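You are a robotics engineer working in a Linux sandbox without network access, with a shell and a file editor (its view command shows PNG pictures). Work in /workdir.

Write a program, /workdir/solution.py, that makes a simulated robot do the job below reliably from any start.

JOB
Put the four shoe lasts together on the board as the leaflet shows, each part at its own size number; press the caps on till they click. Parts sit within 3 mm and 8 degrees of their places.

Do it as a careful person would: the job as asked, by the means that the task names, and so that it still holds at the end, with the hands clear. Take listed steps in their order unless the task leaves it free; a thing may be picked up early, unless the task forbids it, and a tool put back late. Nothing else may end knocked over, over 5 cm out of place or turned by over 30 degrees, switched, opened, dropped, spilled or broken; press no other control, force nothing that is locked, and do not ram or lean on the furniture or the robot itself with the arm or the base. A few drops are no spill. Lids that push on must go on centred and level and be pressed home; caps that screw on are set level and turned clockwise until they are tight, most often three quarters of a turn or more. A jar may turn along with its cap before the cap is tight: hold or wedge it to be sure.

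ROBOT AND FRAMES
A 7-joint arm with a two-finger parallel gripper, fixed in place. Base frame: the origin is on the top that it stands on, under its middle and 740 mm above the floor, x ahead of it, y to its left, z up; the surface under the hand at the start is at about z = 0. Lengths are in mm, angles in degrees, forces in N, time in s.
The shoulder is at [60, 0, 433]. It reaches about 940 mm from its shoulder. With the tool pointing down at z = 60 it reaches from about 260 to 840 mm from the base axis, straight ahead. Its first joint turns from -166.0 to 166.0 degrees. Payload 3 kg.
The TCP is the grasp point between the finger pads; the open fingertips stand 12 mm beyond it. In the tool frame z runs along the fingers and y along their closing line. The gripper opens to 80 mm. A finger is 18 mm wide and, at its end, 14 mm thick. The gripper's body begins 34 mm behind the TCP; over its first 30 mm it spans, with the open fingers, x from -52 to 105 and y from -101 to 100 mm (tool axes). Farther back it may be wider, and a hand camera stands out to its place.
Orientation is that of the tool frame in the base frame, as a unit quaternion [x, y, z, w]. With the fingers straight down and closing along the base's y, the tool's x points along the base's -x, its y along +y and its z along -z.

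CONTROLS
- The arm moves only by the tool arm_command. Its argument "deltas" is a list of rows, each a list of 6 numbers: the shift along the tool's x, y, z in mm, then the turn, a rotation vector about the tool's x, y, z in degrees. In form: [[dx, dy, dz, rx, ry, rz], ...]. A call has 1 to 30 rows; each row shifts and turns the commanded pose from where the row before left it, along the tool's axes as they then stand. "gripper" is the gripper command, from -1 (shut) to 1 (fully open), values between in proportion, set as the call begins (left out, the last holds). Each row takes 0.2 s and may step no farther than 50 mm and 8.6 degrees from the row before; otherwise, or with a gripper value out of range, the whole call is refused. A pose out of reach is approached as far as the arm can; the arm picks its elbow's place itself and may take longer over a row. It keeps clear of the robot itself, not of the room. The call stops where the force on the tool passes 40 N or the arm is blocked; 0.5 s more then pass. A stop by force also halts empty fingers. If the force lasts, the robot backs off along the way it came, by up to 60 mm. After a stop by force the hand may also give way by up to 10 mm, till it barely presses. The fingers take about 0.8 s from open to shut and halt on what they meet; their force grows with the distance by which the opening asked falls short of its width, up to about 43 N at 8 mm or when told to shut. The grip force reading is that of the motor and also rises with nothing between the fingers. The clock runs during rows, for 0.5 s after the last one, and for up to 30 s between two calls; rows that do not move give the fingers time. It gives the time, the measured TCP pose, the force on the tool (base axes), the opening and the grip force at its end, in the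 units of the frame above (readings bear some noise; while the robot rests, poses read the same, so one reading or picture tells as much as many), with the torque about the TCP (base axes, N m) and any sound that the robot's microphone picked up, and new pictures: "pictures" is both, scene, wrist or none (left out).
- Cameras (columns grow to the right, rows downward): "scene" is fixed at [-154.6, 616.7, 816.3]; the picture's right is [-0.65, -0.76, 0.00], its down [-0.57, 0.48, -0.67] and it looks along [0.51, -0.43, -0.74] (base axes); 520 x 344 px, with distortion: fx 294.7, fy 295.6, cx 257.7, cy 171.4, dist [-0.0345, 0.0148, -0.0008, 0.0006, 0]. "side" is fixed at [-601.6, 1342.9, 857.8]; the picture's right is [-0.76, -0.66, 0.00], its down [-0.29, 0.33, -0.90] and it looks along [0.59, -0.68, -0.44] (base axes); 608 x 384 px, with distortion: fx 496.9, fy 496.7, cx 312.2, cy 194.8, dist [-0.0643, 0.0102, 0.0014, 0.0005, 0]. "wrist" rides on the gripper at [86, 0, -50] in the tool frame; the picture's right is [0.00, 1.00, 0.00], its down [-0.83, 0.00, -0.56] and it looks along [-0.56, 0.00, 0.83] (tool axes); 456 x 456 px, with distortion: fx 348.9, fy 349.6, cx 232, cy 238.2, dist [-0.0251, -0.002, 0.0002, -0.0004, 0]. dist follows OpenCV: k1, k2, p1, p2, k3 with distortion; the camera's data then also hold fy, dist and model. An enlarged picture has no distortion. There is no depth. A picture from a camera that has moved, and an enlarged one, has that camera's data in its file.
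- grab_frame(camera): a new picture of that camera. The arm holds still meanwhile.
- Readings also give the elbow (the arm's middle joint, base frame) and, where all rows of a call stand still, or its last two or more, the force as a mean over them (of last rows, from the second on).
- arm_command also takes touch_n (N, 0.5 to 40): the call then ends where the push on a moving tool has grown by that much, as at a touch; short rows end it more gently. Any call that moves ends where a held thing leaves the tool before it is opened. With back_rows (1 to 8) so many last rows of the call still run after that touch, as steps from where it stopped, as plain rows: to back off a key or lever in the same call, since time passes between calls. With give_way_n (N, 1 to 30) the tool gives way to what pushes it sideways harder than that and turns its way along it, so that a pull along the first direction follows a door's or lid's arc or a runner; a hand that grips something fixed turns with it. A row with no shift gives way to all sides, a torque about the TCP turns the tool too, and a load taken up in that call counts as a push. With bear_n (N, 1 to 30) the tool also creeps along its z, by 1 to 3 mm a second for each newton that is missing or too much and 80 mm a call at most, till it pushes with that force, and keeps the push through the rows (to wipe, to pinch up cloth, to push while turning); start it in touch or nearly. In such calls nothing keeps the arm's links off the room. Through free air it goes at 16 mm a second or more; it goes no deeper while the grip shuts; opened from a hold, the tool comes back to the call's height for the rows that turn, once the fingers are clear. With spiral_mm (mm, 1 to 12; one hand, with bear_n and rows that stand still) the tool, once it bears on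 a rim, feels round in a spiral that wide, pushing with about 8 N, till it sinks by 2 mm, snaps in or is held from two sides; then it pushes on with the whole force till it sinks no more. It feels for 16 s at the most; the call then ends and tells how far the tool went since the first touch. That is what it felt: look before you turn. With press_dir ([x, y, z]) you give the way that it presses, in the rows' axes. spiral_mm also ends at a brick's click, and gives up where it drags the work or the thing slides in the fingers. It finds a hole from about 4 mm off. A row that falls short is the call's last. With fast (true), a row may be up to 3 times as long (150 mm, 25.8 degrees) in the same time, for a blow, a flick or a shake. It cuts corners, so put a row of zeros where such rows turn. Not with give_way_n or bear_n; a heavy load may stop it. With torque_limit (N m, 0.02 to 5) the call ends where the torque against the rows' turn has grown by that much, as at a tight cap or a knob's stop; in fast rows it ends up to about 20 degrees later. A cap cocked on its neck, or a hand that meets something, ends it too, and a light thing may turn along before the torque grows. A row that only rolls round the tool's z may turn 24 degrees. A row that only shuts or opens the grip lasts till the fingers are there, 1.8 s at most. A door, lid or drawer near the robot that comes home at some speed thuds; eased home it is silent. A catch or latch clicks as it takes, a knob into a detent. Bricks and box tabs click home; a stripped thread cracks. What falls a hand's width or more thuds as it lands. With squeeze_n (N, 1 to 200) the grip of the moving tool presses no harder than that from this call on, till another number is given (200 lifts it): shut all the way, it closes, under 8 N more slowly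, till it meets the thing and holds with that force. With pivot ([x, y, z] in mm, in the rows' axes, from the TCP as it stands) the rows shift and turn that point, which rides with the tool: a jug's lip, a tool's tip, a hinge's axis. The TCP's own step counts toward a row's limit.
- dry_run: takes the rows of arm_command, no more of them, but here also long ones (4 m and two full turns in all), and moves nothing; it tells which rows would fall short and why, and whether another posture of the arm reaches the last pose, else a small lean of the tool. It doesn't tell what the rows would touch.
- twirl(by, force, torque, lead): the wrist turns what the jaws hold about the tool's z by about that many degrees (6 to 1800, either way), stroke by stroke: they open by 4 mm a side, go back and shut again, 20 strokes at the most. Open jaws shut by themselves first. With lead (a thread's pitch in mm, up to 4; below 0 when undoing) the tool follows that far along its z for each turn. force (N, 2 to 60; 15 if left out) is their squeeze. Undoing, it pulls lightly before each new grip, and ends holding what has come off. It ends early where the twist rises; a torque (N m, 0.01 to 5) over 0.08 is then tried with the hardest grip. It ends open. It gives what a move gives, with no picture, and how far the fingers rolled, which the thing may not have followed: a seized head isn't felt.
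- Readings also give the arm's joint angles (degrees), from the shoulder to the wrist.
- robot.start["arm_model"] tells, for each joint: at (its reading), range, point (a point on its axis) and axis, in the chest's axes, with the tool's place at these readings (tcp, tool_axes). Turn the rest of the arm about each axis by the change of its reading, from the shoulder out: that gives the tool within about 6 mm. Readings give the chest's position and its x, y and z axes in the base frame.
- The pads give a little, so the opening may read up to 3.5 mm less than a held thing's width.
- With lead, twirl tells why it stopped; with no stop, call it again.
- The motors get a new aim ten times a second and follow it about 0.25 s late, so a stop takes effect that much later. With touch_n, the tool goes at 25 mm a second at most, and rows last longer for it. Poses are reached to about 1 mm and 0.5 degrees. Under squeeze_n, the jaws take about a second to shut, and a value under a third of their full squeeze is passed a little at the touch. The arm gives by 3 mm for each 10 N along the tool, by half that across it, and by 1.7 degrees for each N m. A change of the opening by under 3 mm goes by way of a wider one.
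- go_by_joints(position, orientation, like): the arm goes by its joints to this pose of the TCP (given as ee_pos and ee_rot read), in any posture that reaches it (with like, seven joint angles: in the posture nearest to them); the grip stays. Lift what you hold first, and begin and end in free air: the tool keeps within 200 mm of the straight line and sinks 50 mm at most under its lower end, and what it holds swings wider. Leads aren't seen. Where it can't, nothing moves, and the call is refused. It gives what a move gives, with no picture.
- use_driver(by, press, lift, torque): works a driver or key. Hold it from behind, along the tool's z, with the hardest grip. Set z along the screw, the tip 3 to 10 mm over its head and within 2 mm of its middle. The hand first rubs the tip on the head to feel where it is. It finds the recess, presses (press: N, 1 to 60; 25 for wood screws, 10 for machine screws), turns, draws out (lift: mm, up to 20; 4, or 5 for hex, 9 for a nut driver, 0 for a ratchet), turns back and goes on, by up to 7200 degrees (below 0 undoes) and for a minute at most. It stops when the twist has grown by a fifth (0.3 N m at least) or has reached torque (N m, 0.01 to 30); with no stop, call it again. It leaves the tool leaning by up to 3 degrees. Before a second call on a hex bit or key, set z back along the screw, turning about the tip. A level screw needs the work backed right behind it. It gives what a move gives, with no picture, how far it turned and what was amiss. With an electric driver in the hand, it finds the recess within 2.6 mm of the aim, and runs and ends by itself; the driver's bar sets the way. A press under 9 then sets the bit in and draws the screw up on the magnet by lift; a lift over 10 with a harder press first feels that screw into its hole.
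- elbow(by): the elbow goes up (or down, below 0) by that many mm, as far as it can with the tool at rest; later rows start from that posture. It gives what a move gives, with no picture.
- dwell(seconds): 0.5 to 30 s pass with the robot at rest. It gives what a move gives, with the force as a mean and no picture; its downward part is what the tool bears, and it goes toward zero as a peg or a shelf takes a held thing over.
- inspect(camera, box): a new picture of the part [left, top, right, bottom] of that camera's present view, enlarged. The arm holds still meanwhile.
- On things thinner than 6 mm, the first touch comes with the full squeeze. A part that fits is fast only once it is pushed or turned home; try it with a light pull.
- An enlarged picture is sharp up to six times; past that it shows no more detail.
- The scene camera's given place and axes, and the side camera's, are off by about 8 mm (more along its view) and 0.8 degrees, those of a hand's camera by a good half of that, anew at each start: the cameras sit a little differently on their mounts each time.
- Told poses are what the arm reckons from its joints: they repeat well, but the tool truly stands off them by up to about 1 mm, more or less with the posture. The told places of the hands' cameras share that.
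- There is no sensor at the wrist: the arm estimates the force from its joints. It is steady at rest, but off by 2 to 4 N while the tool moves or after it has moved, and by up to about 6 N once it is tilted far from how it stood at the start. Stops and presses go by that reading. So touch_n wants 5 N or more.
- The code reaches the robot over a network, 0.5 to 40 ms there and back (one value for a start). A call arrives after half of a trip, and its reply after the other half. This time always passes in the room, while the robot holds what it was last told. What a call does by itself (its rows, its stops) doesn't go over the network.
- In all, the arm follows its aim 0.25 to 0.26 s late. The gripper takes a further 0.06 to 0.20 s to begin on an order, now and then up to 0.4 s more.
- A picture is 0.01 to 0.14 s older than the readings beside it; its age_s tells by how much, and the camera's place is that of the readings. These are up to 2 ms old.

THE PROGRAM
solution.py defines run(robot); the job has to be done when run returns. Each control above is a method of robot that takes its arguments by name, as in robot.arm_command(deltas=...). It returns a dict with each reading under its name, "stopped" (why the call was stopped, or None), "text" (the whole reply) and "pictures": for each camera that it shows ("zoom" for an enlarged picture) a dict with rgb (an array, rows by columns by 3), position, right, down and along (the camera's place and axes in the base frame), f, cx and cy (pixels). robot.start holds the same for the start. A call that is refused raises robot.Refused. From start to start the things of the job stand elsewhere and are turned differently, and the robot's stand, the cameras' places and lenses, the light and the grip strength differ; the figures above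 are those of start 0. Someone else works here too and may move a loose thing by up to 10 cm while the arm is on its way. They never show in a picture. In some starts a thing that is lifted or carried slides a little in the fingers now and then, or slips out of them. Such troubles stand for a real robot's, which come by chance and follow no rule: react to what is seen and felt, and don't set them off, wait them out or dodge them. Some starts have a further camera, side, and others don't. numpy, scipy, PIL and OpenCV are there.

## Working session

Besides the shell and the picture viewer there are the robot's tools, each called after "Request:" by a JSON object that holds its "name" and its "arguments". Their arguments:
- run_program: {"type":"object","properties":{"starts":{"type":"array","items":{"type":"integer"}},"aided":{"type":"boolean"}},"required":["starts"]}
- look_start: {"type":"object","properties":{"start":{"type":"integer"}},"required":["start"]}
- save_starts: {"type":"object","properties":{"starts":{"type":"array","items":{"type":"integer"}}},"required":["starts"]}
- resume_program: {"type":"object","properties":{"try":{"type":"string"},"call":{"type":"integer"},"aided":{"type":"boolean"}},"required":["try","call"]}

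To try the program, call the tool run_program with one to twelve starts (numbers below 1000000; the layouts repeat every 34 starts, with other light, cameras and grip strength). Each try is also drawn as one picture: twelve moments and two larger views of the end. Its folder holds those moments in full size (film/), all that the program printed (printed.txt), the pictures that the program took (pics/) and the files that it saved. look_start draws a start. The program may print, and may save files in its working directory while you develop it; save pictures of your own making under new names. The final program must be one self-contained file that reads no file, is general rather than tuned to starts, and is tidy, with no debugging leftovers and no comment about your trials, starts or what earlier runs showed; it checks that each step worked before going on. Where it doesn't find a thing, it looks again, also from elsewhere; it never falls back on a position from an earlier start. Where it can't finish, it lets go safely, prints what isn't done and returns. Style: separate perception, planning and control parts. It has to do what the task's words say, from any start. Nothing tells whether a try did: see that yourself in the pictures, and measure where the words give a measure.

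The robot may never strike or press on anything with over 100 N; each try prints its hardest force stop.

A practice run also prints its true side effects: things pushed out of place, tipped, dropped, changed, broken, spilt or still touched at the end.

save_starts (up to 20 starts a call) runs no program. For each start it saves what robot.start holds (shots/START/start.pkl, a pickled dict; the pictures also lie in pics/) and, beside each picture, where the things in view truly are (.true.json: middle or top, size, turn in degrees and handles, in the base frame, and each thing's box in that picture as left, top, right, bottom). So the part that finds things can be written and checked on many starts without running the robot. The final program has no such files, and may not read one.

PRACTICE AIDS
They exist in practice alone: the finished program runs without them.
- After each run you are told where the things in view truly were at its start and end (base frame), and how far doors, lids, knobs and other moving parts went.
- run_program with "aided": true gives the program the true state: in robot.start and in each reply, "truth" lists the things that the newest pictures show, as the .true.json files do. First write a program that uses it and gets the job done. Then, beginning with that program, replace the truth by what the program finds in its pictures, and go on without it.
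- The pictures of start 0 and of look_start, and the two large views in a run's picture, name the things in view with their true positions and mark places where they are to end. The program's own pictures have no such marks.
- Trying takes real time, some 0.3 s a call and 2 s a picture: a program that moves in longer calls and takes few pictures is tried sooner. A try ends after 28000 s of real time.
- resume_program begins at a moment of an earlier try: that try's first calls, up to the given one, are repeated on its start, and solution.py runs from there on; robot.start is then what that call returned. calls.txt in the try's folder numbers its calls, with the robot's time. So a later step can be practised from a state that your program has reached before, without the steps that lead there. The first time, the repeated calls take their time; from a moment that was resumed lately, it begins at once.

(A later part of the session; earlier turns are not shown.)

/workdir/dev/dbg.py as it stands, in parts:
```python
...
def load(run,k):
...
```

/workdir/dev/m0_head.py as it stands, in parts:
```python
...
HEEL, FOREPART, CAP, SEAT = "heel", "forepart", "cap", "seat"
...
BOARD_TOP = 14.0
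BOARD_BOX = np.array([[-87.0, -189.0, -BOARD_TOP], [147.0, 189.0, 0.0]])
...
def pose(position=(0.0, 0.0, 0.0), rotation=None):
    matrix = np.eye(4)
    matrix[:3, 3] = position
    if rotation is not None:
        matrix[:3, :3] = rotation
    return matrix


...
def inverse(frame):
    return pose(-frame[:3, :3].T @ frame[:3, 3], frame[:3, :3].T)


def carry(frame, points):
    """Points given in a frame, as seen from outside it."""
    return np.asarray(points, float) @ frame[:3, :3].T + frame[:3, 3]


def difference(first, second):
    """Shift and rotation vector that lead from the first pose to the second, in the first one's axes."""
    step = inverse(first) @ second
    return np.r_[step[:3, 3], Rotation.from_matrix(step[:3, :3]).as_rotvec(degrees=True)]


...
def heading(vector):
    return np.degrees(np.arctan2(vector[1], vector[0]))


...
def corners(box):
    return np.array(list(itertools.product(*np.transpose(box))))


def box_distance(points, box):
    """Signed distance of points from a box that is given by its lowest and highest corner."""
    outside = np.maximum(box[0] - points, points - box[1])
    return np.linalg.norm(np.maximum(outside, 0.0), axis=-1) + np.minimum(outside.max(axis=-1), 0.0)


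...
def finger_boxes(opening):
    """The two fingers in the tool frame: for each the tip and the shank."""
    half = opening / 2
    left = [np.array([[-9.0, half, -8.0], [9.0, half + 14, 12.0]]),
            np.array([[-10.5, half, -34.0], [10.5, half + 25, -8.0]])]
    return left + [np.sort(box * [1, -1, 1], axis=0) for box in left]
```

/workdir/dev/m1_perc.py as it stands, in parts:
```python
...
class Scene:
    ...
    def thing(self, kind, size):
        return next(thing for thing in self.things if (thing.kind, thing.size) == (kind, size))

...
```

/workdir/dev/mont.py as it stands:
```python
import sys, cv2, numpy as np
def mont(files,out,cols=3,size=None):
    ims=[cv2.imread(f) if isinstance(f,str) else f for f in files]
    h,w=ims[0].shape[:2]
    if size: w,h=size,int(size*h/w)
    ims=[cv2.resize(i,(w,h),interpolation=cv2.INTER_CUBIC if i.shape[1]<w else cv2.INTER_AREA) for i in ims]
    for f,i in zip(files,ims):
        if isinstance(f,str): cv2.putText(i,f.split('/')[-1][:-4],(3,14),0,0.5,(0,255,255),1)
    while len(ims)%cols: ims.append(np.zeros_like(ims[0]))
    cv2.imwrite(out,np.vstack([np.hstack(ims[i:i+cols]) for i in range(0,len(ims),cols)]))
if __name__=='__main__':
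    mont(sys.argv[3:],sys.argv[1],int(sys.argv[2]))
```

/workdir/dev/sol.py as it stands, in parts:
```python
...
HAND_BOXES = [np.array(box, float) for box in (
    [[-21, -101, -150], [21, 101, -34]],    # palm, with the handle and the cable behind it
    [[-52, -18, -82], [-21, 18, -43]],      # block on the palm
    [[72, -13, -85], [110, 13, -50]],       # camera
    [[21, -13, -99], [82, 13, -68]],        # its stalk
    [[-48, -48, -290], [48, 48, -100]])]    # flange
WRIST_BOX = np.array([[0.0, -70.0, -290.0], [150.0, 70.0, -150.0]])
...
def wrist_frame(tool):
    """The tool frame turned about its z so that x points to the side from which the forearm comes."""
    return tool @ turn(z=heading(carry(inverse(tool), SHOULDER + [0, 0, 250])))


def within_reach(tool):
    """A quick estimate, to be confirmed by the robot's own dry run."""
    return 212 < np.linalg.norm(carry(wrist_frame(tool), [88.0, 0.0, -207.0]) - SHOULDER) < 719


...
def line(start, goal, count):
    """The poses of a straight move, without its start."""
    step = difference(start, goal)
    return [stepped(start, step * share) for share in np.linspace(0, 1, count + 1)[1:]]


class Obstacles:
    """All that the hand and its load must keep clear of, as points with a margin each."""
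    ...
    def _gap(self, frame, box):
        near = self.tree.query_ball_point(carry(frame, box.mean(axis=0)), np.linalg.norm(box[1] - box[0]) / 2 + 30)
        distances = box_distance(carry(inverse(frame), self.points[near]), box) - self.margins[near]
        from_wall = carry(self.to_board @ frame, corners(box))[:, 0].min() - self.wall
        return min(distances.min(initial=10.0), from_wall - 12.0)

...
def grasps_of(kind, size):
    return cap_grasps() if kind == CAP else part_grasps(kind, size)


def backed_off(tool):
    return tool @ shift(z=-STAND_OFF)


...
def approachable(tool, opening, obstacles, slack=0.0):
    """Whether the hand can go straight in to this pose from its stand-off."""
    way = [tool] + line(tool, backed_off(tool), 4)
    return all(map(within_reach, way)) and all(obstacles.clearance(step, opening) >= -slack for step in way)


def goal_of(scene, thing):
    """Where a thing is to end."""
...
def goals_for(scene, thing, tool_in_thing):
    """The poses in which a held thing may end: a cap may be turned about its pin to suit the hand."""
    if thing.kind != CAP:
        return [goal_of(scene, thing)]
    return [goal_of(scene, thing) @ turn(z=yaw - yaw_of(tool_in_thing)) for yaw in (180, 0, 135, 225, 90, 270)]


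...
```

```bash
cd /workdir && cat > dev/p6.py <<'E'
import sys; sys.path.insert(0,'dev')
from dbg import *
def why(ob,tool,op):
    boxes = finger_boxes(op) + HAND_BOXES
    outline = carry(ob.to_board @ tool, np.vstack([corners(box) for box in boxes]))
    return np.round([ob._gap(tool, box) for box in boxes] + [ob._gap(wrist_frame(tool), WRIST_BOX),outline[:, 2].min() + BOARD_TOP - 1.0, box_distance(outline, BOARD_BOX).min() - 1.0],1), within_reach(tool)
if __name__=='__main__':
  for run in ['012_start11','012_start6','012_start1']:
    L=pickle.load(open(f'runs/{run}/views.pkl','rb'))
    v,sc,h=load(run,len(L)-1)
    th=sc.thing(CAP,27); print(run,th.pose[:3,3],th.placed)
    ob=Obstacles(sc,without=[th])
    gs=[g for g in grasps_of(CAP,27) if g.cost==0]
    print([int(approachable(th.pose@g.tool,g.opening,ob)) for g in gs])
    g=gs[0]; print(why(ob,th.pose@g.tool,g.opening))
    for goal in goals_for(sc,th,g.tool): print(why(ob,goal@g.tool,g.width+10))
E
python dev/p6.py
```

```text
012_start11 [ 278.92 -292.87   14.  ] False
[0, 0, 0, 0, 0, 0, 0, 0, 0, 0, 0, 0, 0, 0, 0, 0, 0, 0, 0, 0, 0, 0, 0, 0, 0, 0, 0, 0, 0, 0, 0, 0, 0, 0, 0, 0]
(array([ -5.5, -11.8,  -4.5,  -5. , -24. ,  -0.9,  10. ,  10. ,  10. ,  10. ,  15.2,   1.2]), np.True_)
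(array([ 5. , 10. ,  4.9, 10. , 10. , 10. , 10. , 10. , 10. , 10. , 79.6, 65.6]), np.True_)
(array([ 4.9, 10. ,  5. , 10. , 10. , 10. , 10. , 10. , 10. , 10. , 79.6, 65.6]), np.True_)
(array([ 2. , 10. ,  0.6, 10. , 10. , 10. , 10. , 10. , 10. , 10. , 79.6, 65.6]), np.True_)
(array([ 1.2, 10. ,  2.1, 10. , 10. , 10. , 10. , 10. , 10. , 10. , 79.6, 65.6]), np.True_)
(array([ 1.8, 10. ,  0.2, 10. , 10. , 10. , 10. , 10. , 10. , 10. , 79.6, 65.6]), np.True_)
(array([ 0.2, 10. ,  1.8, 10. , 10. , 10. , 10. , 10. , 10. , 10. , 79.6, 65.6]), np.True_)
012_start6 [393.82  70.32  14.  ] False
[0, 0, 0, 0, 0, 0, 0, 0, 0, 0, 0, 0, 0, 0, 0, 0, 0, 0, 0, 0, 0, 0, 0, 0, 0, 0, 0, 0, 0, 0, 0, 0, 0, 0, 0, 0]
(array([  1.3,   3.1,  -4.8,  -4. , -21.2,   6. ,  10. ,  10. ,  10. ,  10. ,  15.2,   1.2]), np.True_)
(array([ 5. , 10. ,  4.9, 10. , 10. , 10. , 10. , 10. , 10. , 10. , 79.6, 65.6]), np.True_)
(array([ 4.9, 10. ,  5. , 10. , 10. , 10. , 10. , 10. , 10. , 10. , 79.6, 65.6]), np.True_)
(array([ 2. , 10. ,  0.6, 10. , 10. , 10. , 10. , 10. , 10. , 10. , 79.6, 65.6]), np.True_)
(array([ 1.2, 10. ,  2.1, 10. , 10. , 10. , 10. , 10. , 10. , 10. , 79.6, 65.6]), np.True_)
(array([ 1.8, 10. ,  0.2, 10. , 10. , 10. , 10. , 10. , 10. , 10. , 79.6, 65.6]), np.True_)
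(array([ 0.2, 10. ,  1.8, 10. , 10. , 10. , 10. , 10. , 10. , 10. , 79.6, 65.6]), np.True_)
012_start1 [354.55  39.07  14.  ] False
[0, 0, 0, 0, 0, 0, 0, 0, 0, 0, 0, 0, 0, 0, 0, 0, 0, 0, 0, 0, 0, 0, 0, 0, 0, 0, 0, 0, 0, 0, 0, 0, 0, 0, 0, 0]
(array([ -5.9,  -5.1,  -2.6,  -1.9, -19. ,  -2.1,  10. ,  10. ,  10. ,  10. ,  15.2,   1.2]), np.True_)
(array([ 5. , 10. ,  4.9, 10. , 10. , 10. , 10. , 10. , 10. , 10. , 79.6, 65.6]), np.True_)
(array([ 4.9, 10. ,  5. , 10. , 10. , 10. , 10. , 10. , 10. , 10. , 79.6, 65.6]), np.True_)
(array([ 2. , 10. ,  0.6, 10. , 10. , 10. , 10. , 10. , 10. , 10. , 79.6, 65.6]), np.True_)
(array([ 1.2, 10. ,  2.1, 10. , 10. , 10. , 10. , 10. , 10. , 10. , 79.6, 65.6]), np.True_)
(array([ 1.8, 10. ,  0.2, 10. , 10. , 10. , 10. , 10. , 10. , 10. , 79.6, 65.6]), np.True_)
(array([ 0.2, 10. ,  1.8, 10. , 10. , 10. , 10. , 10. , 10. , 10. , 79.6, 65.6]), np.True_)
```

```bash
cd /workdir && cat > /tmp/a.py <<'E'
import sys; sys.path.insert(0,'dev')
from dbg import *
for run in ['012_start11','012_start6','012_start1','012_start0']:
    L=pickle.load(open(f'runs/{run}/views.pkl','rb'))
    prev=None
    for k in range(len(L)):
        st=L[k]['state']
        if st:
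            p=st['things'][11][2]; p=None if p is None else p[:3,3]
            if (p is None)!=(prev is None) or (p is not None and np.abs(p-prev).max()>3): print(run,k,p, None if p is None else carry(inverse(st['board']),p))
            prev=p
E
python /tmp/a.py; python dev/dbg.py 012_start11 7 8 9 10 11 12
```

```text
012_start11 10 [ 278.92 -292.87   14.  ] [-44.91 139.84   0.  ]
012_start6 10 [393.82  70.32  14.  ] [ -34.25 -140.81    0.  ]
012_start1 10 [354.55  39.07  14.  ] [-43.6  140.05   0.  ]
012_start0 10 [ 72.65 278.34   0.  ] [ 288.1  -198.38  -14.  ]
012_start0 96 [404.72 -56.9   78.4 ] [-43.19 137.62  64.4 ]
```

View /workdir/pics/a.png

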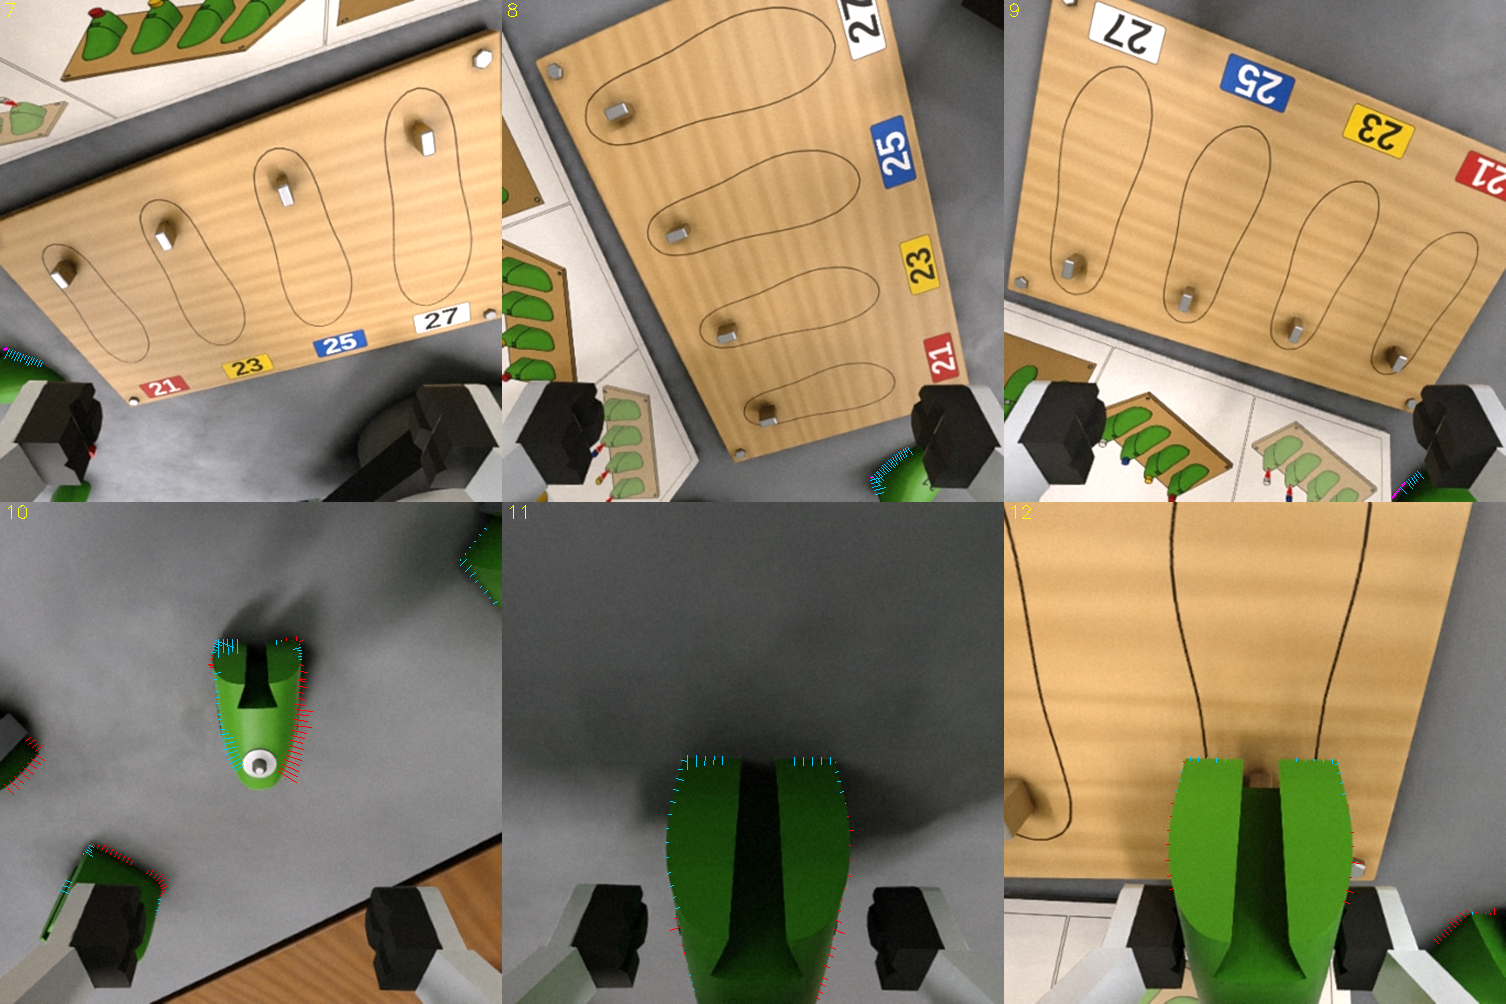

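```bash
cd /workdir && for s in 6 0 1; do echo == $s; grep -E '^(take|TROUBLE| set down| DRY| STOP|mount|missing| confirm)' runs/012_start$s/log.txt | cut -c1-200 | awk '!seen[$0]++' | head -70; done
```

```text
== 6
mount [ 1.97 -1.16 -4.69  0.01  0.14  0.42] 2867 10 [359.31 -70.43] 179.90
missing []
take heel 21 [ 159.31 -332.89   -0.  ] cost 0.00 True twist 64.27
 confirm heel 21 [ 0.63 -0.   -0.    0.    0.    0.13] 0.96 0.81
take heel 23 [263.77 166.37  -0.  ] cost 0.00 True twist -43.68
 confirm heel 23 [-0.54 -0.28 -0.    0.    0.    0.14] 0.97 0.82
take heel 25 [  51.86 -463.55   -0.  ] cost 0.00 True twist 44.22
 confirm heel 25 [ 0.02  0.65 -0.    0.    0.    0.95] 0.97 0.89
take heel 27 [242.68 360.27   0.  ] cost 0.00 True twist -8.36
 confirm heel 27 [ 0.15 -0.13  0.    0.   -0.    0.39] 0.97 0.85
take forepart 21 [488.82 159.89  -0.  ] cost 0.00 True twist 140.09
 confirm forepart 21 [ 0.78 -0.88 -0.   -0.   -0.    0.17] 0.98 0.70
take forepart 25 [473.67 407.65   0.  ] cost 0.00 True twist -70.50
 STOP [337.1, -117.2, 43.3] [1.0, -1.1, -1.1] 50.10 stopped in row 3: the force on the tool changed by as much as was aske
 confirm forepart 25 [-0.36 -0.44 -0.   -0.    0.    0.81] 0.98 0.69
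take forepart 27 [ 360.75 -343.37   -0.  ] cost 0.00 True twist -11.36
 confirm forepart 27 [-0.08 -0.64 -0.   -0.    0.    0.62] 0.92 0.69
take forepart 23 [ 429.9 -497.5   -0. ] cost 0.00 True twist -122.93
 set down forepart 23 [ 315.97 -524.22    0.  ] 60.00
take forepart 23 [ 315.95 -524.12    0.  ] cost 0.00 True twist 122.76
take forepart 23 [ 316. -524.    0.] cost 0.00 True twist 122.00
take forepart 23 [ 315.24 -524.27    0.  ] cost 0.00 True twist 122.59
take forepart 23 [ 315.57 -524.83    0.  ] cost 0.00 True twist 122.35
take forepart 23 [ 314.83 -524.81   -0.  ] cost 0.00 True twist 121.89
take cap 21 [347.57 483.84  -0.  ] cost 0.00 True twist 0.73
 confirm cap 21 [-0.09  0.23 -0.    0.   -0.   -0.  ] 0.92 1.00
take cap 23 [ 194.38 -436.07   -0.  ] cost 0.00 True twist 2.87
 confirm cap 23 [-1.07  0.57 -0.   -0.    0.    0.  ] 0.91 1.00
take cap 25 [ 568.   -481.71    0.  ] cost 1.50 True twist -46.44
TROUBLE cap 25: something is in the way
take cap 25 [ 571.3 -481.7   -0. ] cost 1.50 True twist -76.60
 confirm cap 25 [-1.01 -1.08 -0.   -0.    0.   -0.  ] 0.91 1.00
TROUBLE cap 27: no grasp reaches it
== 0
mount [ 1.08 -0.17 11.77  0.28 -0.29  0.  ] 2803 10 [361.21  80.62] -179.87
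missing []
take heel 21 [ 406.66 -294.17   -0.  ] cost 0.00 True twist 103.45
TROUBLE heel 21: it is not between the fingers
take heel 23 [ 69.06 433.78   0.  ] cost 0.00 True twist -28.13
 confirm heel 23 [-0.01 -0.63 -0.    0.    0.    0.37] 0.95 0.82
take heel 25 [ 336.17 -371.19   -0.  ] cost 0.00 True twist -121.24
 confirm heel 25 [-0.01  0.09 -0.    0.    0.    0.66] 0.98 0.88
take heel 27 [434.61 332.    -0.  ] cost 0.00 True twist -28.85
 confirm heel 27 [ 0.4  -0.58 -0.    0.    0.    0.03] 0.98 0.94
take heel 21 [ 458.03 -242.73   -0.  ] cost 0.00 True twist 93.63
 confirm heel 21 [-0.23  0.37 -0.   -0.    0.    0.25] 0.97 0.80
take forepart 21 [293.48 288.73  -0.  ] cost 0.00 True twist 31.97
 confirm forepart 21 [-0.2  -0.31 -0.   -0.   -0.   -0.58] 0.97 0.68
take forepart 23 [ 402.84 -333.67   -0.  ] cost 0.00 True twist -39.00
 confirm forepart 23 [-0.19  0.55 -0.   -0.   -0.    0.46] 0.94 0.68
take forepart 25 [450.57 492.56  -0.  ] cost 0.00 True twist -69.24
 set down forepart 25 [469.   419.14   0.  ] 170.00
take forepart 27 [ 233.39 -194.05   -0.  ] cost 1.50 True twist 54.87
 set down forepart 27 [ 455.47 -393.65    0.  ] 80.00
take forepart 25 [468.95 419.39  -0.  ] cost 0.00 True twist 122.86
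take forepart 27 [ 454.28 -393.88    0.  ] cost 0.00 True twist 122.36
 STOP [459.2, -370.0, 30.8] [-0.2, -0.7, -1.8] 52.60 stopped in row 2: the force on the tool changed by as much as was aske
take forepart 25 [469.35 418.85  -0.  ] cost 0.00 True twist 122.18
take forepart 27 [ 455.82 -393.97    0.  ] cost 0.00 True twist 123.06
take forepart 25 [468.99 418.92  -0.  ] cost 0.00 True twist 121.53
take forepart 27 [ 455.63 -394.09    0.  ] cost 0.00 True twist 122.63
 STOP [459.4, -369.7, 30.2] [0.8, 1.2, -0.6] 52.90 stopped in row 2: the force on the tool changed by as much as was aske
take forepart 25 [469.17 419.24  -0.  ] cost 0.00 True twist 122.10
take forepart 27 [ 455.53 -393.91    0.  ] cost 0.00 True twist 122.64
 STOP [458.7, -369.6, 30.9] [0.6, 0.2, -1.0] 52.60 stopped in row 2: the force on the tool changed by as much as was aske
take forepart 25 [468.9  418.73   0.  ] cost 0.00 True twist 122.46
take forepart 27 [ 454.84 -393.55    0.  ] cost 0.00 True twist 122.65
take cap 21 [323.66 552.83  -0.  ] cost 0.00 True twist -4.50
 confirm cap 21 [ 0.02 -0.13 -0.    0.   -0.    0.  ] 0.91 1.00
take cap 25 [ 338.28 -262.07   -0.  ] cost 0.00 True twist 3.28
 confirm cap 25 [ 0.32 -0.46 -0.   -0.   -0.    0.  ] 0.90 1.00
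take cap 27 [ 72.65 278.34   0.  ] cost 0.00 True twist 162.60
 confirm cap 27 [-0.18  0.39 -0.   -0.    0.   -0.  ] 0.96 1.00
take cap 23 [ 605.69 -261.61   -0.  ] cost 4.20 False twist -103.97
 set down cap 23 [ 295.17 -335.85    0.  ] 65.00
take cap 23 [ 295.32 -335.82   -0.  ] cost 0.00 True twist -0.02
 confirm cap 23 [-0.72 -0.49 -0.   -0.    0.    0.  ] 0.95 1.00
== 1
mount [-1.42 -0.24  6.23 -0.06  0.24  0.23] 2770 10 [310.74 179.05] -179.91
missing []
take heel 21 [ 255.07 -330.53   -0.  ] cost 0.00 True twist 203.59
 confirm heel 21 [-0.15  0.32 -0.   -0.    0.    0.29] 0.97 0.80
take heel 23 [312.75 469.76  -0.  ] cost 0.00 True twist -97.99
 STOP [339.7, 225.5, 52.5] [1.7, 0.1, 0.3] 37.10 stopped in row 2: the force on the tool changed by as much as was aske
 confirm heel 23 [ 0.03  0.14  0.    0.   -0.    0.37] 0.96 0.83
take heel 27 [ 23.41 384.19  -0.  ] cost 1.50 True twist -14.22
 STOP [347.7, 41.8, 58.8] [-1.5, -1.1, -1.1] 38.50 stopped in row 2: the force on the tool changed by as much as was aske
 confirm heel 27 [-0.86 -0.29 -0.    0.    0.   -0.12] 0.93 1.00
take heel 25 [ 205.13 -203.23    0.  ] cost 3.50 True twist -114.67
 STOP [223.4, -319.9, 146.4] [1.6, -2.8, -2.2] 41.00 shoulder); short by 3.0 mm and 4.0 degrees)
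TROUBLE heel 25: the arm stopped: out of reach
 DRY 3 [-78.0, 33.4, 5.5, 123.7, -164.3, -32.8, 36.9] 123 would fall short: row 1 (row 1: joint 5, 6 at its end (1 is at the shoulder); short by 4.0 mm and 3.0 degrees; another posture of the arm reac
 set down heel 25 [ 206.13 -319.78    0.  ] -150.00
take heel 25 [ 208.11 -320.36    0.  ] cost 0.00 True twist 91.06
 DRY 14 [-37.9, 28.3, -29.3, 133.5, -147.6, -24.9, 55.0] -25 would fall short: row 12 (row 12: joint 6, 7 at its end (1 is at the shoulder); short by 40.0 mm and 3.0 degrees; another posture of the ar
 DRY 15 [-37.9, 28.3, -29.3, 133.5, -147.6, -24.9, 55.0] -25 would fall short: row 11, 12, 13 (row 11: joint 6, 7 at its end (1 is at the shoulder); short by 21.0 mm and 2.0 degrees; another posture o
TROUBLE heel 25: no place for it is in reach
 set down heel 25 [ 218.33 -331.98    0.  ] -120.00
 STOP [234.4, -303.6, 42.3] [0.0, 1.2, -0.1] 38.20 stopped in row 2: the force on the tool changed by as much as was aske
take heel 25 [ 219.08 -331.78    0.  ] cost 0.00 True twist 120.33
 DRY 14 [-36.7, 28.6, -31.5, 133.9, -144.1, -25.6, 21.2] -25 would fall short: row 12 (row 12: joint 6, 7 at its end (1 is at the shoulder); short by 30.0 mm and 4.0 degrees; another posture of the ar
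 DRY 15 [-36.7, 28.6, -31.5, 133.9, -144.1, -25.6, 21.2] -25 would fall short: row 11, 12, 13 (row 11: joint 6, 7 at its end (1 is at the shoulder); short by 10.0 mm and 1.0 degrees; another posture o
take heel 25 [ 218.42 -331.35    0.  ] cost 0.00 True twist 119.80
 DRY 14 [-36.3, 29.0, -31.8, 133.6, -144.6, -25.7, 22.7] -25 would fall short: row 12 (row 12: joint 6, 7 at its end (1 is at the shoulder); short by 30.0 mm and 4.0 degrees; another posture of the ar
 DRY 15 [-36.3, 29.0, -31.8, 133.6, -144.6, -25.7, 22.7] -25 would fall short: row 11, 12, 13 (row 11: joint 6, 7 at its end (1 is at the shoulder); short by 11.0 mm and 1.0 degrees; another posture o
take heel 25 [ 218.54 -332.07    0.  ] cost 0.00 True twist 120.58
 DRY 14 [-35.7, 28.9, -33.1, 134.3, -142.2, -25.9, 19.3] -25 would fall short: row 12 (row 12: joint 6, 7 at its end (1 is at the shoulder); short by 30.0 mm and 4.0 degrees; another posture of the ar
 DRY 15 [-35.7, 28.9, -33.1, 134.3, -142.2, -25.9, 19.3] -25 would fall short: row 11, 12, 13 (row 11: joint 6, 7 at its end (1 is at the shoulder); short by 10.0 mm and 1.0 degrees; another posture o
 DRY 28 [-37.4, 30.1, -31.7, 134.5, -140.2, -24.6, 17.5] -82 would fall short: row 13, 14, 15, 16, 17, 18 (row 13: joint 6, 7 at its end (1 is at the shoulder); short by 33.0 mm and 3.0 degrees; anoth
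 DRY 33 [-37.4, 30.1, -31.7, 134.5, -140.2, -24.6, 17.5] -82 would fall short: row 7, 8, 9, 10, 11, 12, 13, 14, 15, 16, 17 (row 7: joint 6, 7 at its end (1 is at the shoulder); short by 12.0 mm and 1.
 DRY 28 [-37.4, 30.1, -31.7, 134.5, -140.2, -24.6, 17.5] -81 would fall short: row 10, 11, 12, 13, 14, 15, 17, 21, 22 (row 10: joint 6, 7 at its end (1 is at the shoulder); short by 21.0 mm and 2.0 de
 DRY 29 [-37.4, 30.1, -31.7, 134.5, -140.2, -24.6, 17.5] -81 would fall short: row 10, 11, 12, 13, 14, 15, 16, 18, 20, 21, 22, 23, 24, 25, 26, 27, 29 (row 10: joint 6, 7 at its end (1 is at the should
 DRY 28 [-37.4, 30.1, -31.7, 134.5, -140.2, -24.6, 17.5] -81 would fall short: row 8, 9, 10, 11, 12, 13, 14, 15, 21, 22, 23, 24, 25, 26, 27, 28 (row 8: joint 6, 7 at its end (1 is at the shoulder); sh
 DRY 29 [-37.4, 30.1, -31.7, 134.5, -140.2, -24.6, 17.5] -81 would fall short: row 8, 9, 10, 11, 12, 13, 14, 15, 16, 20, 21, 22, 23, 24, 25, 26, 27, 29 (row 8: joint 5, 6 at its end (1 is at the shoul
 DRY 28 [-37.4, 30.1, -31.7, 134.5, -140.2, -24.6, 17.5] -81 would fall short: row 10, 11, 12, 13, 14, 15, 17, 21, 22, 23 (row 10: joint 6, 7 at its end (1 is at the shoulder); short by 30.0 mm and 3.
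take forepart 21 [232.12 592.34   0.  ] cost 3.50 True twist -81.98
TROUBLE forepart 21: it is not between the fingers
take forepart 21 [280.17 543.11   0.  ] cost 0.00 True twist -110.78
 confirm forepart 21 [ 0.52  0.05 -0.    0.    0.    0.14] 0.98 0.68
take forepart 23 [ 253.24 -172.21   -0.  ] cost 7.00 False twist 28.84
 set down forepart 23 [ 459.9  -146.82    0.  ] 160.00
take forepart 23 [ 461.13 -147.29    0.  ] cost 0.00 True twist 181.45
 STOP [288.9, 226.1, 42.0] [-1.1, -1.1, -0.1] 47.50 stopped in row 2: the force on the tool changed by as much as was aske
 confirm forepart 23 [ 0.58  0.66 -0.   -0.   -0.    0.22] 0.94 0.71
take forepart 27 [305.2  -96.79  -0.  ] cost 1.50 True twist 198.91
 set down forepart 27 [ 397.12 -173.09    0.  ] 100.00
 STOP [393.7, -152.3, 31.3] [-0.6, -2.7, -1.4] 51.80 stopped in row 2: the force on the tool changed by as much as was aske
take forepart 27 [ 397.42 -172.96    0.  ] cost 0.00 True twist 124.03
take forepart 27 [ 397.74 -173.52    0.  ] cost 0.00 True twist 123.86
take forepart 27 [ 397.  -173.9    0. ] cost 0.00 True twist 124.24
 STOP [393.6, -149.1, 31.0] [0.4, -1.3, -3.6] 52.60 stopped in row 2: the force on the tool changed by as much as was aske
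take forepart 27 [ 398.18 -173.78    0.  ] cost 0.00 True twist 124.03
take forepart 27 [ 397.19 -173.49    0.  ] cost 0.00 True twist 124.12
 STOP [392.6, -149.1, 31.1] [1.3, -1.7, -1.3] 52.60 stopped in row 2: the force on the tool changed by as much as was aske
take cap 21 [141.46 586.06   0.  ] cost 0.00 True twist -2.09
 confirm cap 21 [-0.01 -0.63 -0.    0.   -0.    0.  ] 0.93 1.00
take cap 23 [ 385.76 -238.37   -0.  ] cost 0.00 True twist -13.81
 confirm cap 23 [ 0.33  0.68 -0.   -0.   -0.   -0.  ] 0.94 1.00
TROUBLE cap 27: no grasp reaches it
```

```bash
cd /workdir && cat > /tmp/a.py <<'E'
import sys; sys.path.insert(0,'dev')
from p6 import *
for run,size in [('012_start6',23),('012_start0',25),('012_start0',27),('012_start1',27)]:
    L=pickle.load(open(f'runs/{run}/views.pkl','rb'))
    v,sc,h=load(run,len(L)-1)
    th=sc.thing(FOREPART,size); print(run,th,th.pose[:3,3],th.placed,heading(sc.board[:,0]),sc.board[:3,3],difference(sc.board,sc.leaflet))
    ob=Obstacles(sc,without=[th])
    for g in grasps_of(FOREPART,size):
        if g.fits and g.cost<3.1 and g.cost%1!=1: 
            print(round(g.cost,1),approachable(th.pose@g.tool,g.opening,ob),approachable(goal_of(sc,th)@g.tool,g.width+10,ob,1.5),why(ob,goal_of(sc,th)@g.tool,g.width+10), [bool(within_reach(t)) for t in line(goal_of(sc,th)@g.tool,backed_off(goal_of(sc,th)@g.tool),4)])
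E
python /tmp/a.py
```

```text
012_start6 forepart 23 [ 315.13 -524.14    0.  ] False 179.89573887851867 [359.31 -70.43  14.  ] [-130.    92.   -14.     0.     0.    -3.5]
0.0 True False (array([10. , 10. , 10. , 10. ,  2. , 10. ,  6.5, 10. , 10. , 10. , 28.7, 14.7]), np.True_) [True, True, True, False]
1.0 True False (array([10. , 10. , 10. , 10. ,  2. , 10. ,  6.5, 10. , 10. , 10. , 28.7, 14.7]), np.True_) [True, True, True, False]
1.5 True False (array([10. , 10. , 10. , 10. ,  9.7, 10. , 10. , 10. , 10. , 10. , 26.4, 12.4]), np.True_) [True, False, False, False]
2.5 True False (array([10. , 10. , 10. , 10. ,  9.7, 10. , 10. , 10. , 10. , 10. , 26.4, 12.4]), np.True_) [True, False, False, False]
1.5 True False (array([ 9.9,  9.4,  9.6,  8.7, -5.8, 10. ,  6.6,  7.7, 10. , 10. , 26.4, 12.4]), np.True_) [True, True, True, True]
2.5 True False (array([ 9.9,  9.4,  9.6,  8.7, -5.8, 10. ,  6.6,  7.7, 10. , 10. , 26.4, 12.4]), np.True_) [True, True, True, True]
3.0 True False (array([10. , 10. , 10. , 10. , 10. , 10. , 10. , 10. , 10. , 10. , 24.2, 10.2]), np.True_) [True, True, True, False]
2.0 True False (array([10. , 10. , 10. , 10. ,  5.8, 10. , 10. , 10. , 10. , 10. , 33. , 19. ]), np.True_) [True, True, True, False]
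3.0 True False (array([10. , 10. , 10. , 10. ,  5.8, 10. , 10. , 10. , 10. , 10. , 33. , 19. ]), np.True_) [True, True, True, False]
012_start0 forepart 25 [469.39 418.79  -0.  ] False -179.86742042779917 [361.21  80.62  14.  ] [-135.    42.   -14.     0.     0.     0.5]
0.0 True False (array([10. , 10. , 10. , 10. ,  0.6, 10. ,  3.8, 10. , 10. , 10. , 30.2, 16.2]), np.True_) [True, True, True, False]
1.0 True False (array([10. , 10. , 10. , 10. ,  0.6, 10. ,  3.8, 10. , 10. , 10. , 30.2, 16.2]), np.True_) [True, True, True, False]
1.5 True False (array([10. , 10. , 10. , 10. , 10. , 10. , 10. , 10. , 10. , 10. , 27.9, 13.9]), np.True_) [True, False, False, False]
2.5 True False (array([10. , 10. , 10. , 10. , 10. , 10. , 10. , 10. , 10. , 10. , 27.9, 13.9]), np.True_) [True, False, False, False]
1.5 True False (array([10. , 10. , 10. ,  9.8, -5.4, 10. ,  1.9,  4.7, 10. , 10. , 27.9, 13.9]), np.True_) [True, True, True, True]
2.5 True False (array([10. , 10. , 10. ,  9.8, -5.4, 10. ,  1.9,  4.7, 10. , 10. , 27.9, 13.9]), np.True_) [True, True, True, True]
3.0 True False (array([10. , 10. , 10. , 10. , 10. , 10. , 10. , 10. , 10. , 10. , 25.7, 11.7]), np.True_) [True, True, True, False]
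2.0 True False (array([10. , 10. , 10. , 10. ,  4.3, 10. ,  7.5, 10. , 10. , 10. , 33.9, 19.9]), np.True_) [True, True, True, False]
3.0 True False (array([10. , 10. , 10. , 10. ,  4.3, 10. ,  7.5, 10. , 10. , 10. , 33.9, 19.9]), np.True_) [True, True, True, False]
012_start0 forepart 27 [ 455.31 -394.03    0.  ] False -179.86742042779917 [361.21  80.62  14.  ] [-135.    42.   -14.     0.     0.     0.5]
0.0 True False (array([10. , 10. , 10. , 10. ,  3.4, 10. ,  2.3, 10. , 10. , 10. , 31.6, 17.6]), np.True_) [True, True, True, False]
1.0 True False (array([10. , 10. , 10. , 10. ,  3.4, 10. ,  2.3, 10. , 10. , 10. , 31.6, 17.6]), np.True_) [True, True, True, False]
1.5 True False (array([10. , 10. , 10. , 10. , 10. , 10. , 10. , 10. , 10. , 10. , 29.3, 15.3]), np.True_) [True, False, False, False]
2.5 True False (array([10. , 10. , 10. , 10. , 10. , 10. , 10. , 10. , 10. , 10. , 29.3, 15.3]), np.True_) [True, False, False, False]
1.5 True False (array([10. , 10. , 10. , 10. , -4.9, 10. , -3.5,  2. , 10. , 10. , 29.3, 15.3]), np.True_) [True, True, True, True]
2.5 True False (array([10. , 10. , 10. , 10. , -4.9, 10. , -3.5,  2. , 10. , 10. , 29.3, 15.3]), np.True_) [True, True, True, True]
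3.0 True False (array([10. , 10. , 10. , 10. , 10. , 10. , 10. , 10. , 10. , 10. , 27.1, 13.1]), np.True_) [True, True, True, False]
2.0 True False (array([10. , 10. , 10. , 10. ,  6.2, 10. ,  5.5, 10. , 10. , 10. , 34.9, 20.9]), np.True_) [True, True, True, False]
3.0 True False (array([10. , 10. , 10. , 10. ,  6.2, 10. ,  5.5, 10. , 10. , 10. , 34.9, 20.9]), np.True_) [True, True, True, False]
012_start1 forepart 27 [ 397.48 -173.85    0.  ] False -179.9145949274849 [310.74 179.05  14.  ] [-140.    -6.   -14.     0.     0.    -0.5]
0.0 True False (array([10. , 10. , 10. , 10. ,  3.4, 10. ,  8.2, 10. , 10. , 10. , 31.6, 17.6]), np.True_) [False, False, False, False]
1.0 True False (array([10. , 10. , 10. , 10. ,  3.4, 10. ,  8.2, 10. , 10. , 10. , 31.6, 17.6]), np.True_) [False, False, False, False]
1.5 True False (array([10. , 10. , 10. , 10. , 10. , 10. , 10. , 10. , 10. , 10. , 29.3, 15.3]), np.True_) [False, False, False, False]
2.5 True False (array([10. , 10. , 10. , 10. , 10. , 10. , 10. , 10. , 10. , 10. , 29.3, 15.3]), np.True_) [False, False, False, False]
1.5 True False (array([10. , 10. , 10. , 10. , -4.9, 10. , -3.5,  8.5, 10. , 10. , 29.3, 15.3]), np.True_) [True, True, True, True]
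2.5 True False (array([10. , 10. , 10. , 10. , -4.9, 10. , -3.5,  8.5, 10. , 10. , 29.3, 15.3]), np.True_) [True, True, True, True]
3.0 True False (array([10. , 10. , 10. , 10. , 10. , 10. , 10. , 10. , 10. , 10. , 27.1, 13.1]), np.True_) [True, False, False, False]
2.0 True False (array([10. , 10. , 10. , 10. ,  6.2, 10. , 10. , 10. , 10. , 10. , 34.9, 20.9]), np.True_) [False, False, False, False]
3.0 True False (array([10. , 10. , 10. , 10. ,  6.2, 10. , 10. , 10. , 10. , 10. , 34.9, 20.9]), np.True_) [False, False, False, False]
```

```bash
cd /workdir && ls shots | tr '\n' ' '; python - <<'E'
import pickle,json
for s in (0,1,6):
    d=pickle.load(open(f'shots/{s}/start.pkl','rb'))
    print(d.keys()); print(json.dumps(d['arm_model'])); print(d['joint angles'],d['ee_pos'],d['chest position'])
print(d['text'])
E
cat tab.py; cat dev/exlib.py | head -70
```

```text
0 1 10 11 12 13 14 15 16 17 18 19 2 20 21 22 23 24 25 26 27 28 29 3 30 31 32 33 34 35 4 5 6 7 8 9 dict_keys(['stopped', 'text', 'time', 'ee_pos', 'ee_rot', 'contact_force', 'wrist_torque', 'width', 'gripper_force', 'joint angles', 'elbow', 'chest position', 'chest axes', 'pictures', 'arm_model'])
{"at": [-57.9, -4.75, -0.02, 145.5, 0.0, 39.22, -58.04], "range": [[-164.0, 164.0], [-99.0, 99.0], [-164.0, 164.0], [6.0, 174.0], [-164.0, 164.0], [-33.0, 179.0], [-209.0, 119.0]], "point": [[60.0, 0.0, 0.0], [60.0, 0.0, 0.0], [46.1, 22.2, 314.9], [89.7, -47.5, 321.8], [252.7, -307.5, 76.6], [252.7, -307.5, 76.6], [299.5, -382.1, -30.3]], "axis": [[0.0, 0.0, 1.0], [0.8471, 0.5314, 0.0], [-0.044, 0.0702, 0.9966], [0.8473, 0.5311, 0.0], [0.3361, -0.5362, -0.7743], [0.8474, 0.531, 0.0001], [0.0004, -0.0005, -1.0]], "slides": [false, false, false, false, false, false, false], "tcp": [299.5, -382.2, -130.3], "tool_axes":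 [[-1.0, -0.0019, -0.0004], [-0.0019, 1.0, -0.0005], [0.0004, -0.0005, -1.0]]}
[-57.9, -4.8, 0.0, 145.5, 0.0, 39.2, -58.0] [299.5, -382.1, 302.7] [-0.0, 0.1, 433.0]
dict_keys(['stopped', 'text', 'time', 'ee_pos', 'ee_rot', 'contact_force', 'wrist_torque', 'width', 'gripper_force', 'joint angles', 'elbow', 'chest position', 'chest axes', 'pictures', 'arm_model'])
{"at": [-26.36, -6.55, 0.18, 149.68, 0.07, 36.85, -26.21], "range": [[-164.0, 164.0], [-99.0, 99.0], [-164.0, 164.0], [6.0, 174.0], [-164.0, 164.0], [-33.0, 179.0], [-209.0, 119.0]], "point": [[60.0, 0.0, 0.0], [60.0, 0.0, 0.0], [27.7, 16.0, 314.0], [101.3, -20.2, 323.4], [367.2, -151.0, 65.7], [367.2, -151.0, 65.7], [446.2, -189.9, -41.3]], "axis": [[0.0, 0.0, 1.0], [0.444, 0.896, 0.0], [-0.1021, 0.0506, 0.9935], [0.4412, 0.8974, -0.0004], [0.5383, -0.265, -0.8], [0.4421, 0.897, 0.0004], [0.0004, 0.0002, -1.0]], "slides": [false, false, false, false, false, false, false], "tcp": [446.2, -189.9, -141.3], "tool_axes": [[-1.0, 0.0005, -0.0004], [0.0005, 1.0, 0.0002], [0.0004, 0.0002, -1.0]]}
[-26.4, -6.5, 0.2, 149.7, 0.1, 36.8, -26.2] [446.2, -189.7, 291.9] [-0.0, 0.1, 433.0]
dict_keys(['stopped', 'text', 'time', 'ee_pos', 'ee_rot', 'contact_force', 'wrist_torque', 'width', 'gripper_force', 'joint angles', 'elbow', 'chest position', 'chest axes', 'pictures', 'arm_model'])
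{"at": [-56.33, -6.51, -0.03, 142.1, 0.0, 44.38, -56.33], "range": [[-164.0, 164.0], [-99.0, 99.0], [-164.0, 164.0], [6.0, 174.0], [-164.0, 164.0], [-33.0, 179.0], [-209.0, 119.0]], "point": [[60.0, 0.0, 0.0], [60.0, 0.0, 0.0], [40.1, 29.8, 314.0], [85.5, -38.4, 323.4], [267.0, -311.2, 106.8], [267.0, -311.2, 106.8], [315.8, -384.5, -0.1]], "axis": [[0.0, 0.0, 1.0], [0.8323, 0.5544, 0.0], [-0.0629, 0.0944, 0.9935], [0.8326, 0.5539, 0.0001], [0.3877, -0.5827, -0.7143], [0.8326, 0.5539, 0.0001], [0.0004, -0.0004, -1.0]], "slides": [false, false, false, false, false, false, false], "tcp": [315.9, -384.6, -100.1], "tool_axes": [[-1.0, 0.0006, -0.0004], [0.0006, 1.0, -0.0004], [0.0004, -0.0004, -1.0]]}
[-56.3, -6.5, 0.0, 142.1, 0.0, 44.4, -56.3] [315.8, -384.7, 332.9] [0.0, -0.1, 432.8]
time: 0.0
ee_pos: [315.8, -384.7, 332.9]
ee_rot: [0.0, 1.0, 0.0, 0.0]
contact_force: [0.0, 0.0, 0.0]
wrist_torque: [0.0, 0.0, 0.0]
width: 80.1
gripper_force: 0.1
joint angles: [-56.3, -6.5, 0.0, 142.1, 0.0, 44.4, -56.3]
elbow: [86.1, -38.1, 756.1]
chest position: [0.0, -0.1, 432.8]
chest axes: [[1.0, 0.0, 0.0], [0.0, 1.0, 0.0], [0.0, 0.0, 1.0]]
import pickle, json, numpy as np
for s in range(36):
    d=pickle.load(open(f'shots/{s}/start.pkl','rb'))
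    t=json.load(open(f'shots/{s}/pics/000_scene.true.json'))
    print(s,d['ee_pos'],d['ee_rot'],d['joint angles'],d['chest position'],d['arm_model']['point'][0],list(d['pictures']), 'scene',np.round(d['pictures']['scene']['position']), 'wf',d['pictures']['wrist']['f'])
    for nm in ['heel block','last forepart','size cap']:
        print('    ',nm[:5],' '.join(f"({x['centre'][0]:.0f},{x['centre'][1]:.0f},z{x['foot_top_z'][0]:.0f} r{np.hypot(*x['centre'][:2]):.0f} y{x['yaw']:.0f} t{x['tilt']} L{x['size'][1]:.0f})" for x in t['things'] if x['name']==nm))
    o=[x for x in t['things'] if x['name'] not in ['heel block','last forepart','size cap']]
    if o: print(o)
import numpy as np, pickle, cv2, json
from scipy.spatial.transform import Rotation as Rot

def down_rot(yaw, pitch=0.0):
    """yaw: heading of the camera's forward direction; pitch>0 tips the fingers forward."""
    base = np.array([[-1,0,0],[0,1,0],[0,0,-1.]])
    return Rot.from_euler('z',yaw,degrees=True).as_matrix() @ Rot.from_euler('y',-pitch,degrees=True).as_matrix() @ base

CAM_P=np.array([86.3,0,-51.3])
def cam_pose(target, dist, yaw, off):
    """TCP pose so the camera looks at target; off = angle of the view from straight down"""
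    R=down_rot(yaw, off-34.2)
    along=R@np.array([-0.562,0,0.827])
    c=np.array(target,float)-along*dist
    return c-R@CAM_P, R

class Arm:
    def __init__(s, robot):
        s.robot=robot; s.log=[]; s.upd(robot.start); s.cp=s.p.copy(); s.cR=s.R.copy(); s.last=None
    def upd(s,r):
        if 'ee_pos' in r:
            s.r=r
            s.p=np.array(r['ee_pos']); s.R=Rot.from_quat(r['ee_rot']).as_matrix()
        return r
    def rows(s,p,R,step=45,ang=8):
        p=np.array(p,float)
        rv=Rot.from_matrix(s.cR.T@R).as_rotvec()
        n=int(max(1,np.ceil(np.linalg.norm(p-s.cp)/step),np.ceil(np.degrees(np.linalg.norm(rv))/ang)))
        out=[];Rk=s.cR
        for k in range(n):
            out.append(list(Rk.T@(p-s.cp)/n)+list(np.degrees(rv)/n))
            Rk=Rk@Rot.from_rotvec(rv/n).as_matrix()
        return [[float(x) for x in r] for r in out]
    def dry(s,p,R):
        r=s.robot.dry_run(deltas=s.rows(p,R,200,30))
        return r
    def sync(s):
        s.cp=s.p.copy(); s.cR=s.R.copy()
    def go(s,p,R=None,step=45,ang=8,hold=0,**kw):
        R=s.cR if R is None else R
        rows=s.rows(p,R,step,ang)+[[0.]*6]*hold
        for i in range(0,len(rows),30):
            r=s.upd(s.robot.arm_command(deltas=rows[i:i+30],**kw))
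            if r['stopped']:
                print('stopped',r['stopped'],r['text']); s.sync(); return False
        s.cp=np.array(p,float); s.cR=R
        print('go',np.round(p,1),'err',np.round(s.p-s.cp,1),np.round(np.degrees(Rot.from_matrix(s.R@s.cR.T).as_rotvec()),2),'F',r['contact_force'],'w',r['width'],'j',r['joint angles'],'t',r['time'])
        if np.linalg.norm(s.p-s.cp)>5:
            print('SHORT',r['text']); s.sync(); return False
        return True
    def shot(s,tag,box=None,camera='wrist'):
        r=s.robot.grab_frame(camera=camera) if box is None else s.robot.inspect(camera=camera,box=[int(b) for b in box])
        pic=list(r['pictures'].values())[0]
        if box is None: s.last=pic
        s.log.append(dict(tag=tag,pic=pic,p=s.p,R=s.R,truth=r.get('truth'),box=box,q=s.r['joint angles'],cp=s.cp,cR=s.cR))
        return pic
    def zoom(s,tag,pt,size):
        c=s.p+s.R@CAM_P
        A=s.R@np.array([[0,1,0],[-0.827,0,-0.562],[-0.562,0,0.827]]).T
        v=A.T@(np.array(pt)-c); u=232+349*v[0]/v[2]; w=238+349*v[1]/v[2]; h=max(38,349*size/v[2]/2)
        h=min(h,228); u=np.clip(u,h,456-h); w=np.clip(w,h,456-h)
        return s.shot(tag,[u-h,w-h,u+h,w+h])
    def save(s,name):
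        pickle.dump(s.log,open(name,'wb'))
```

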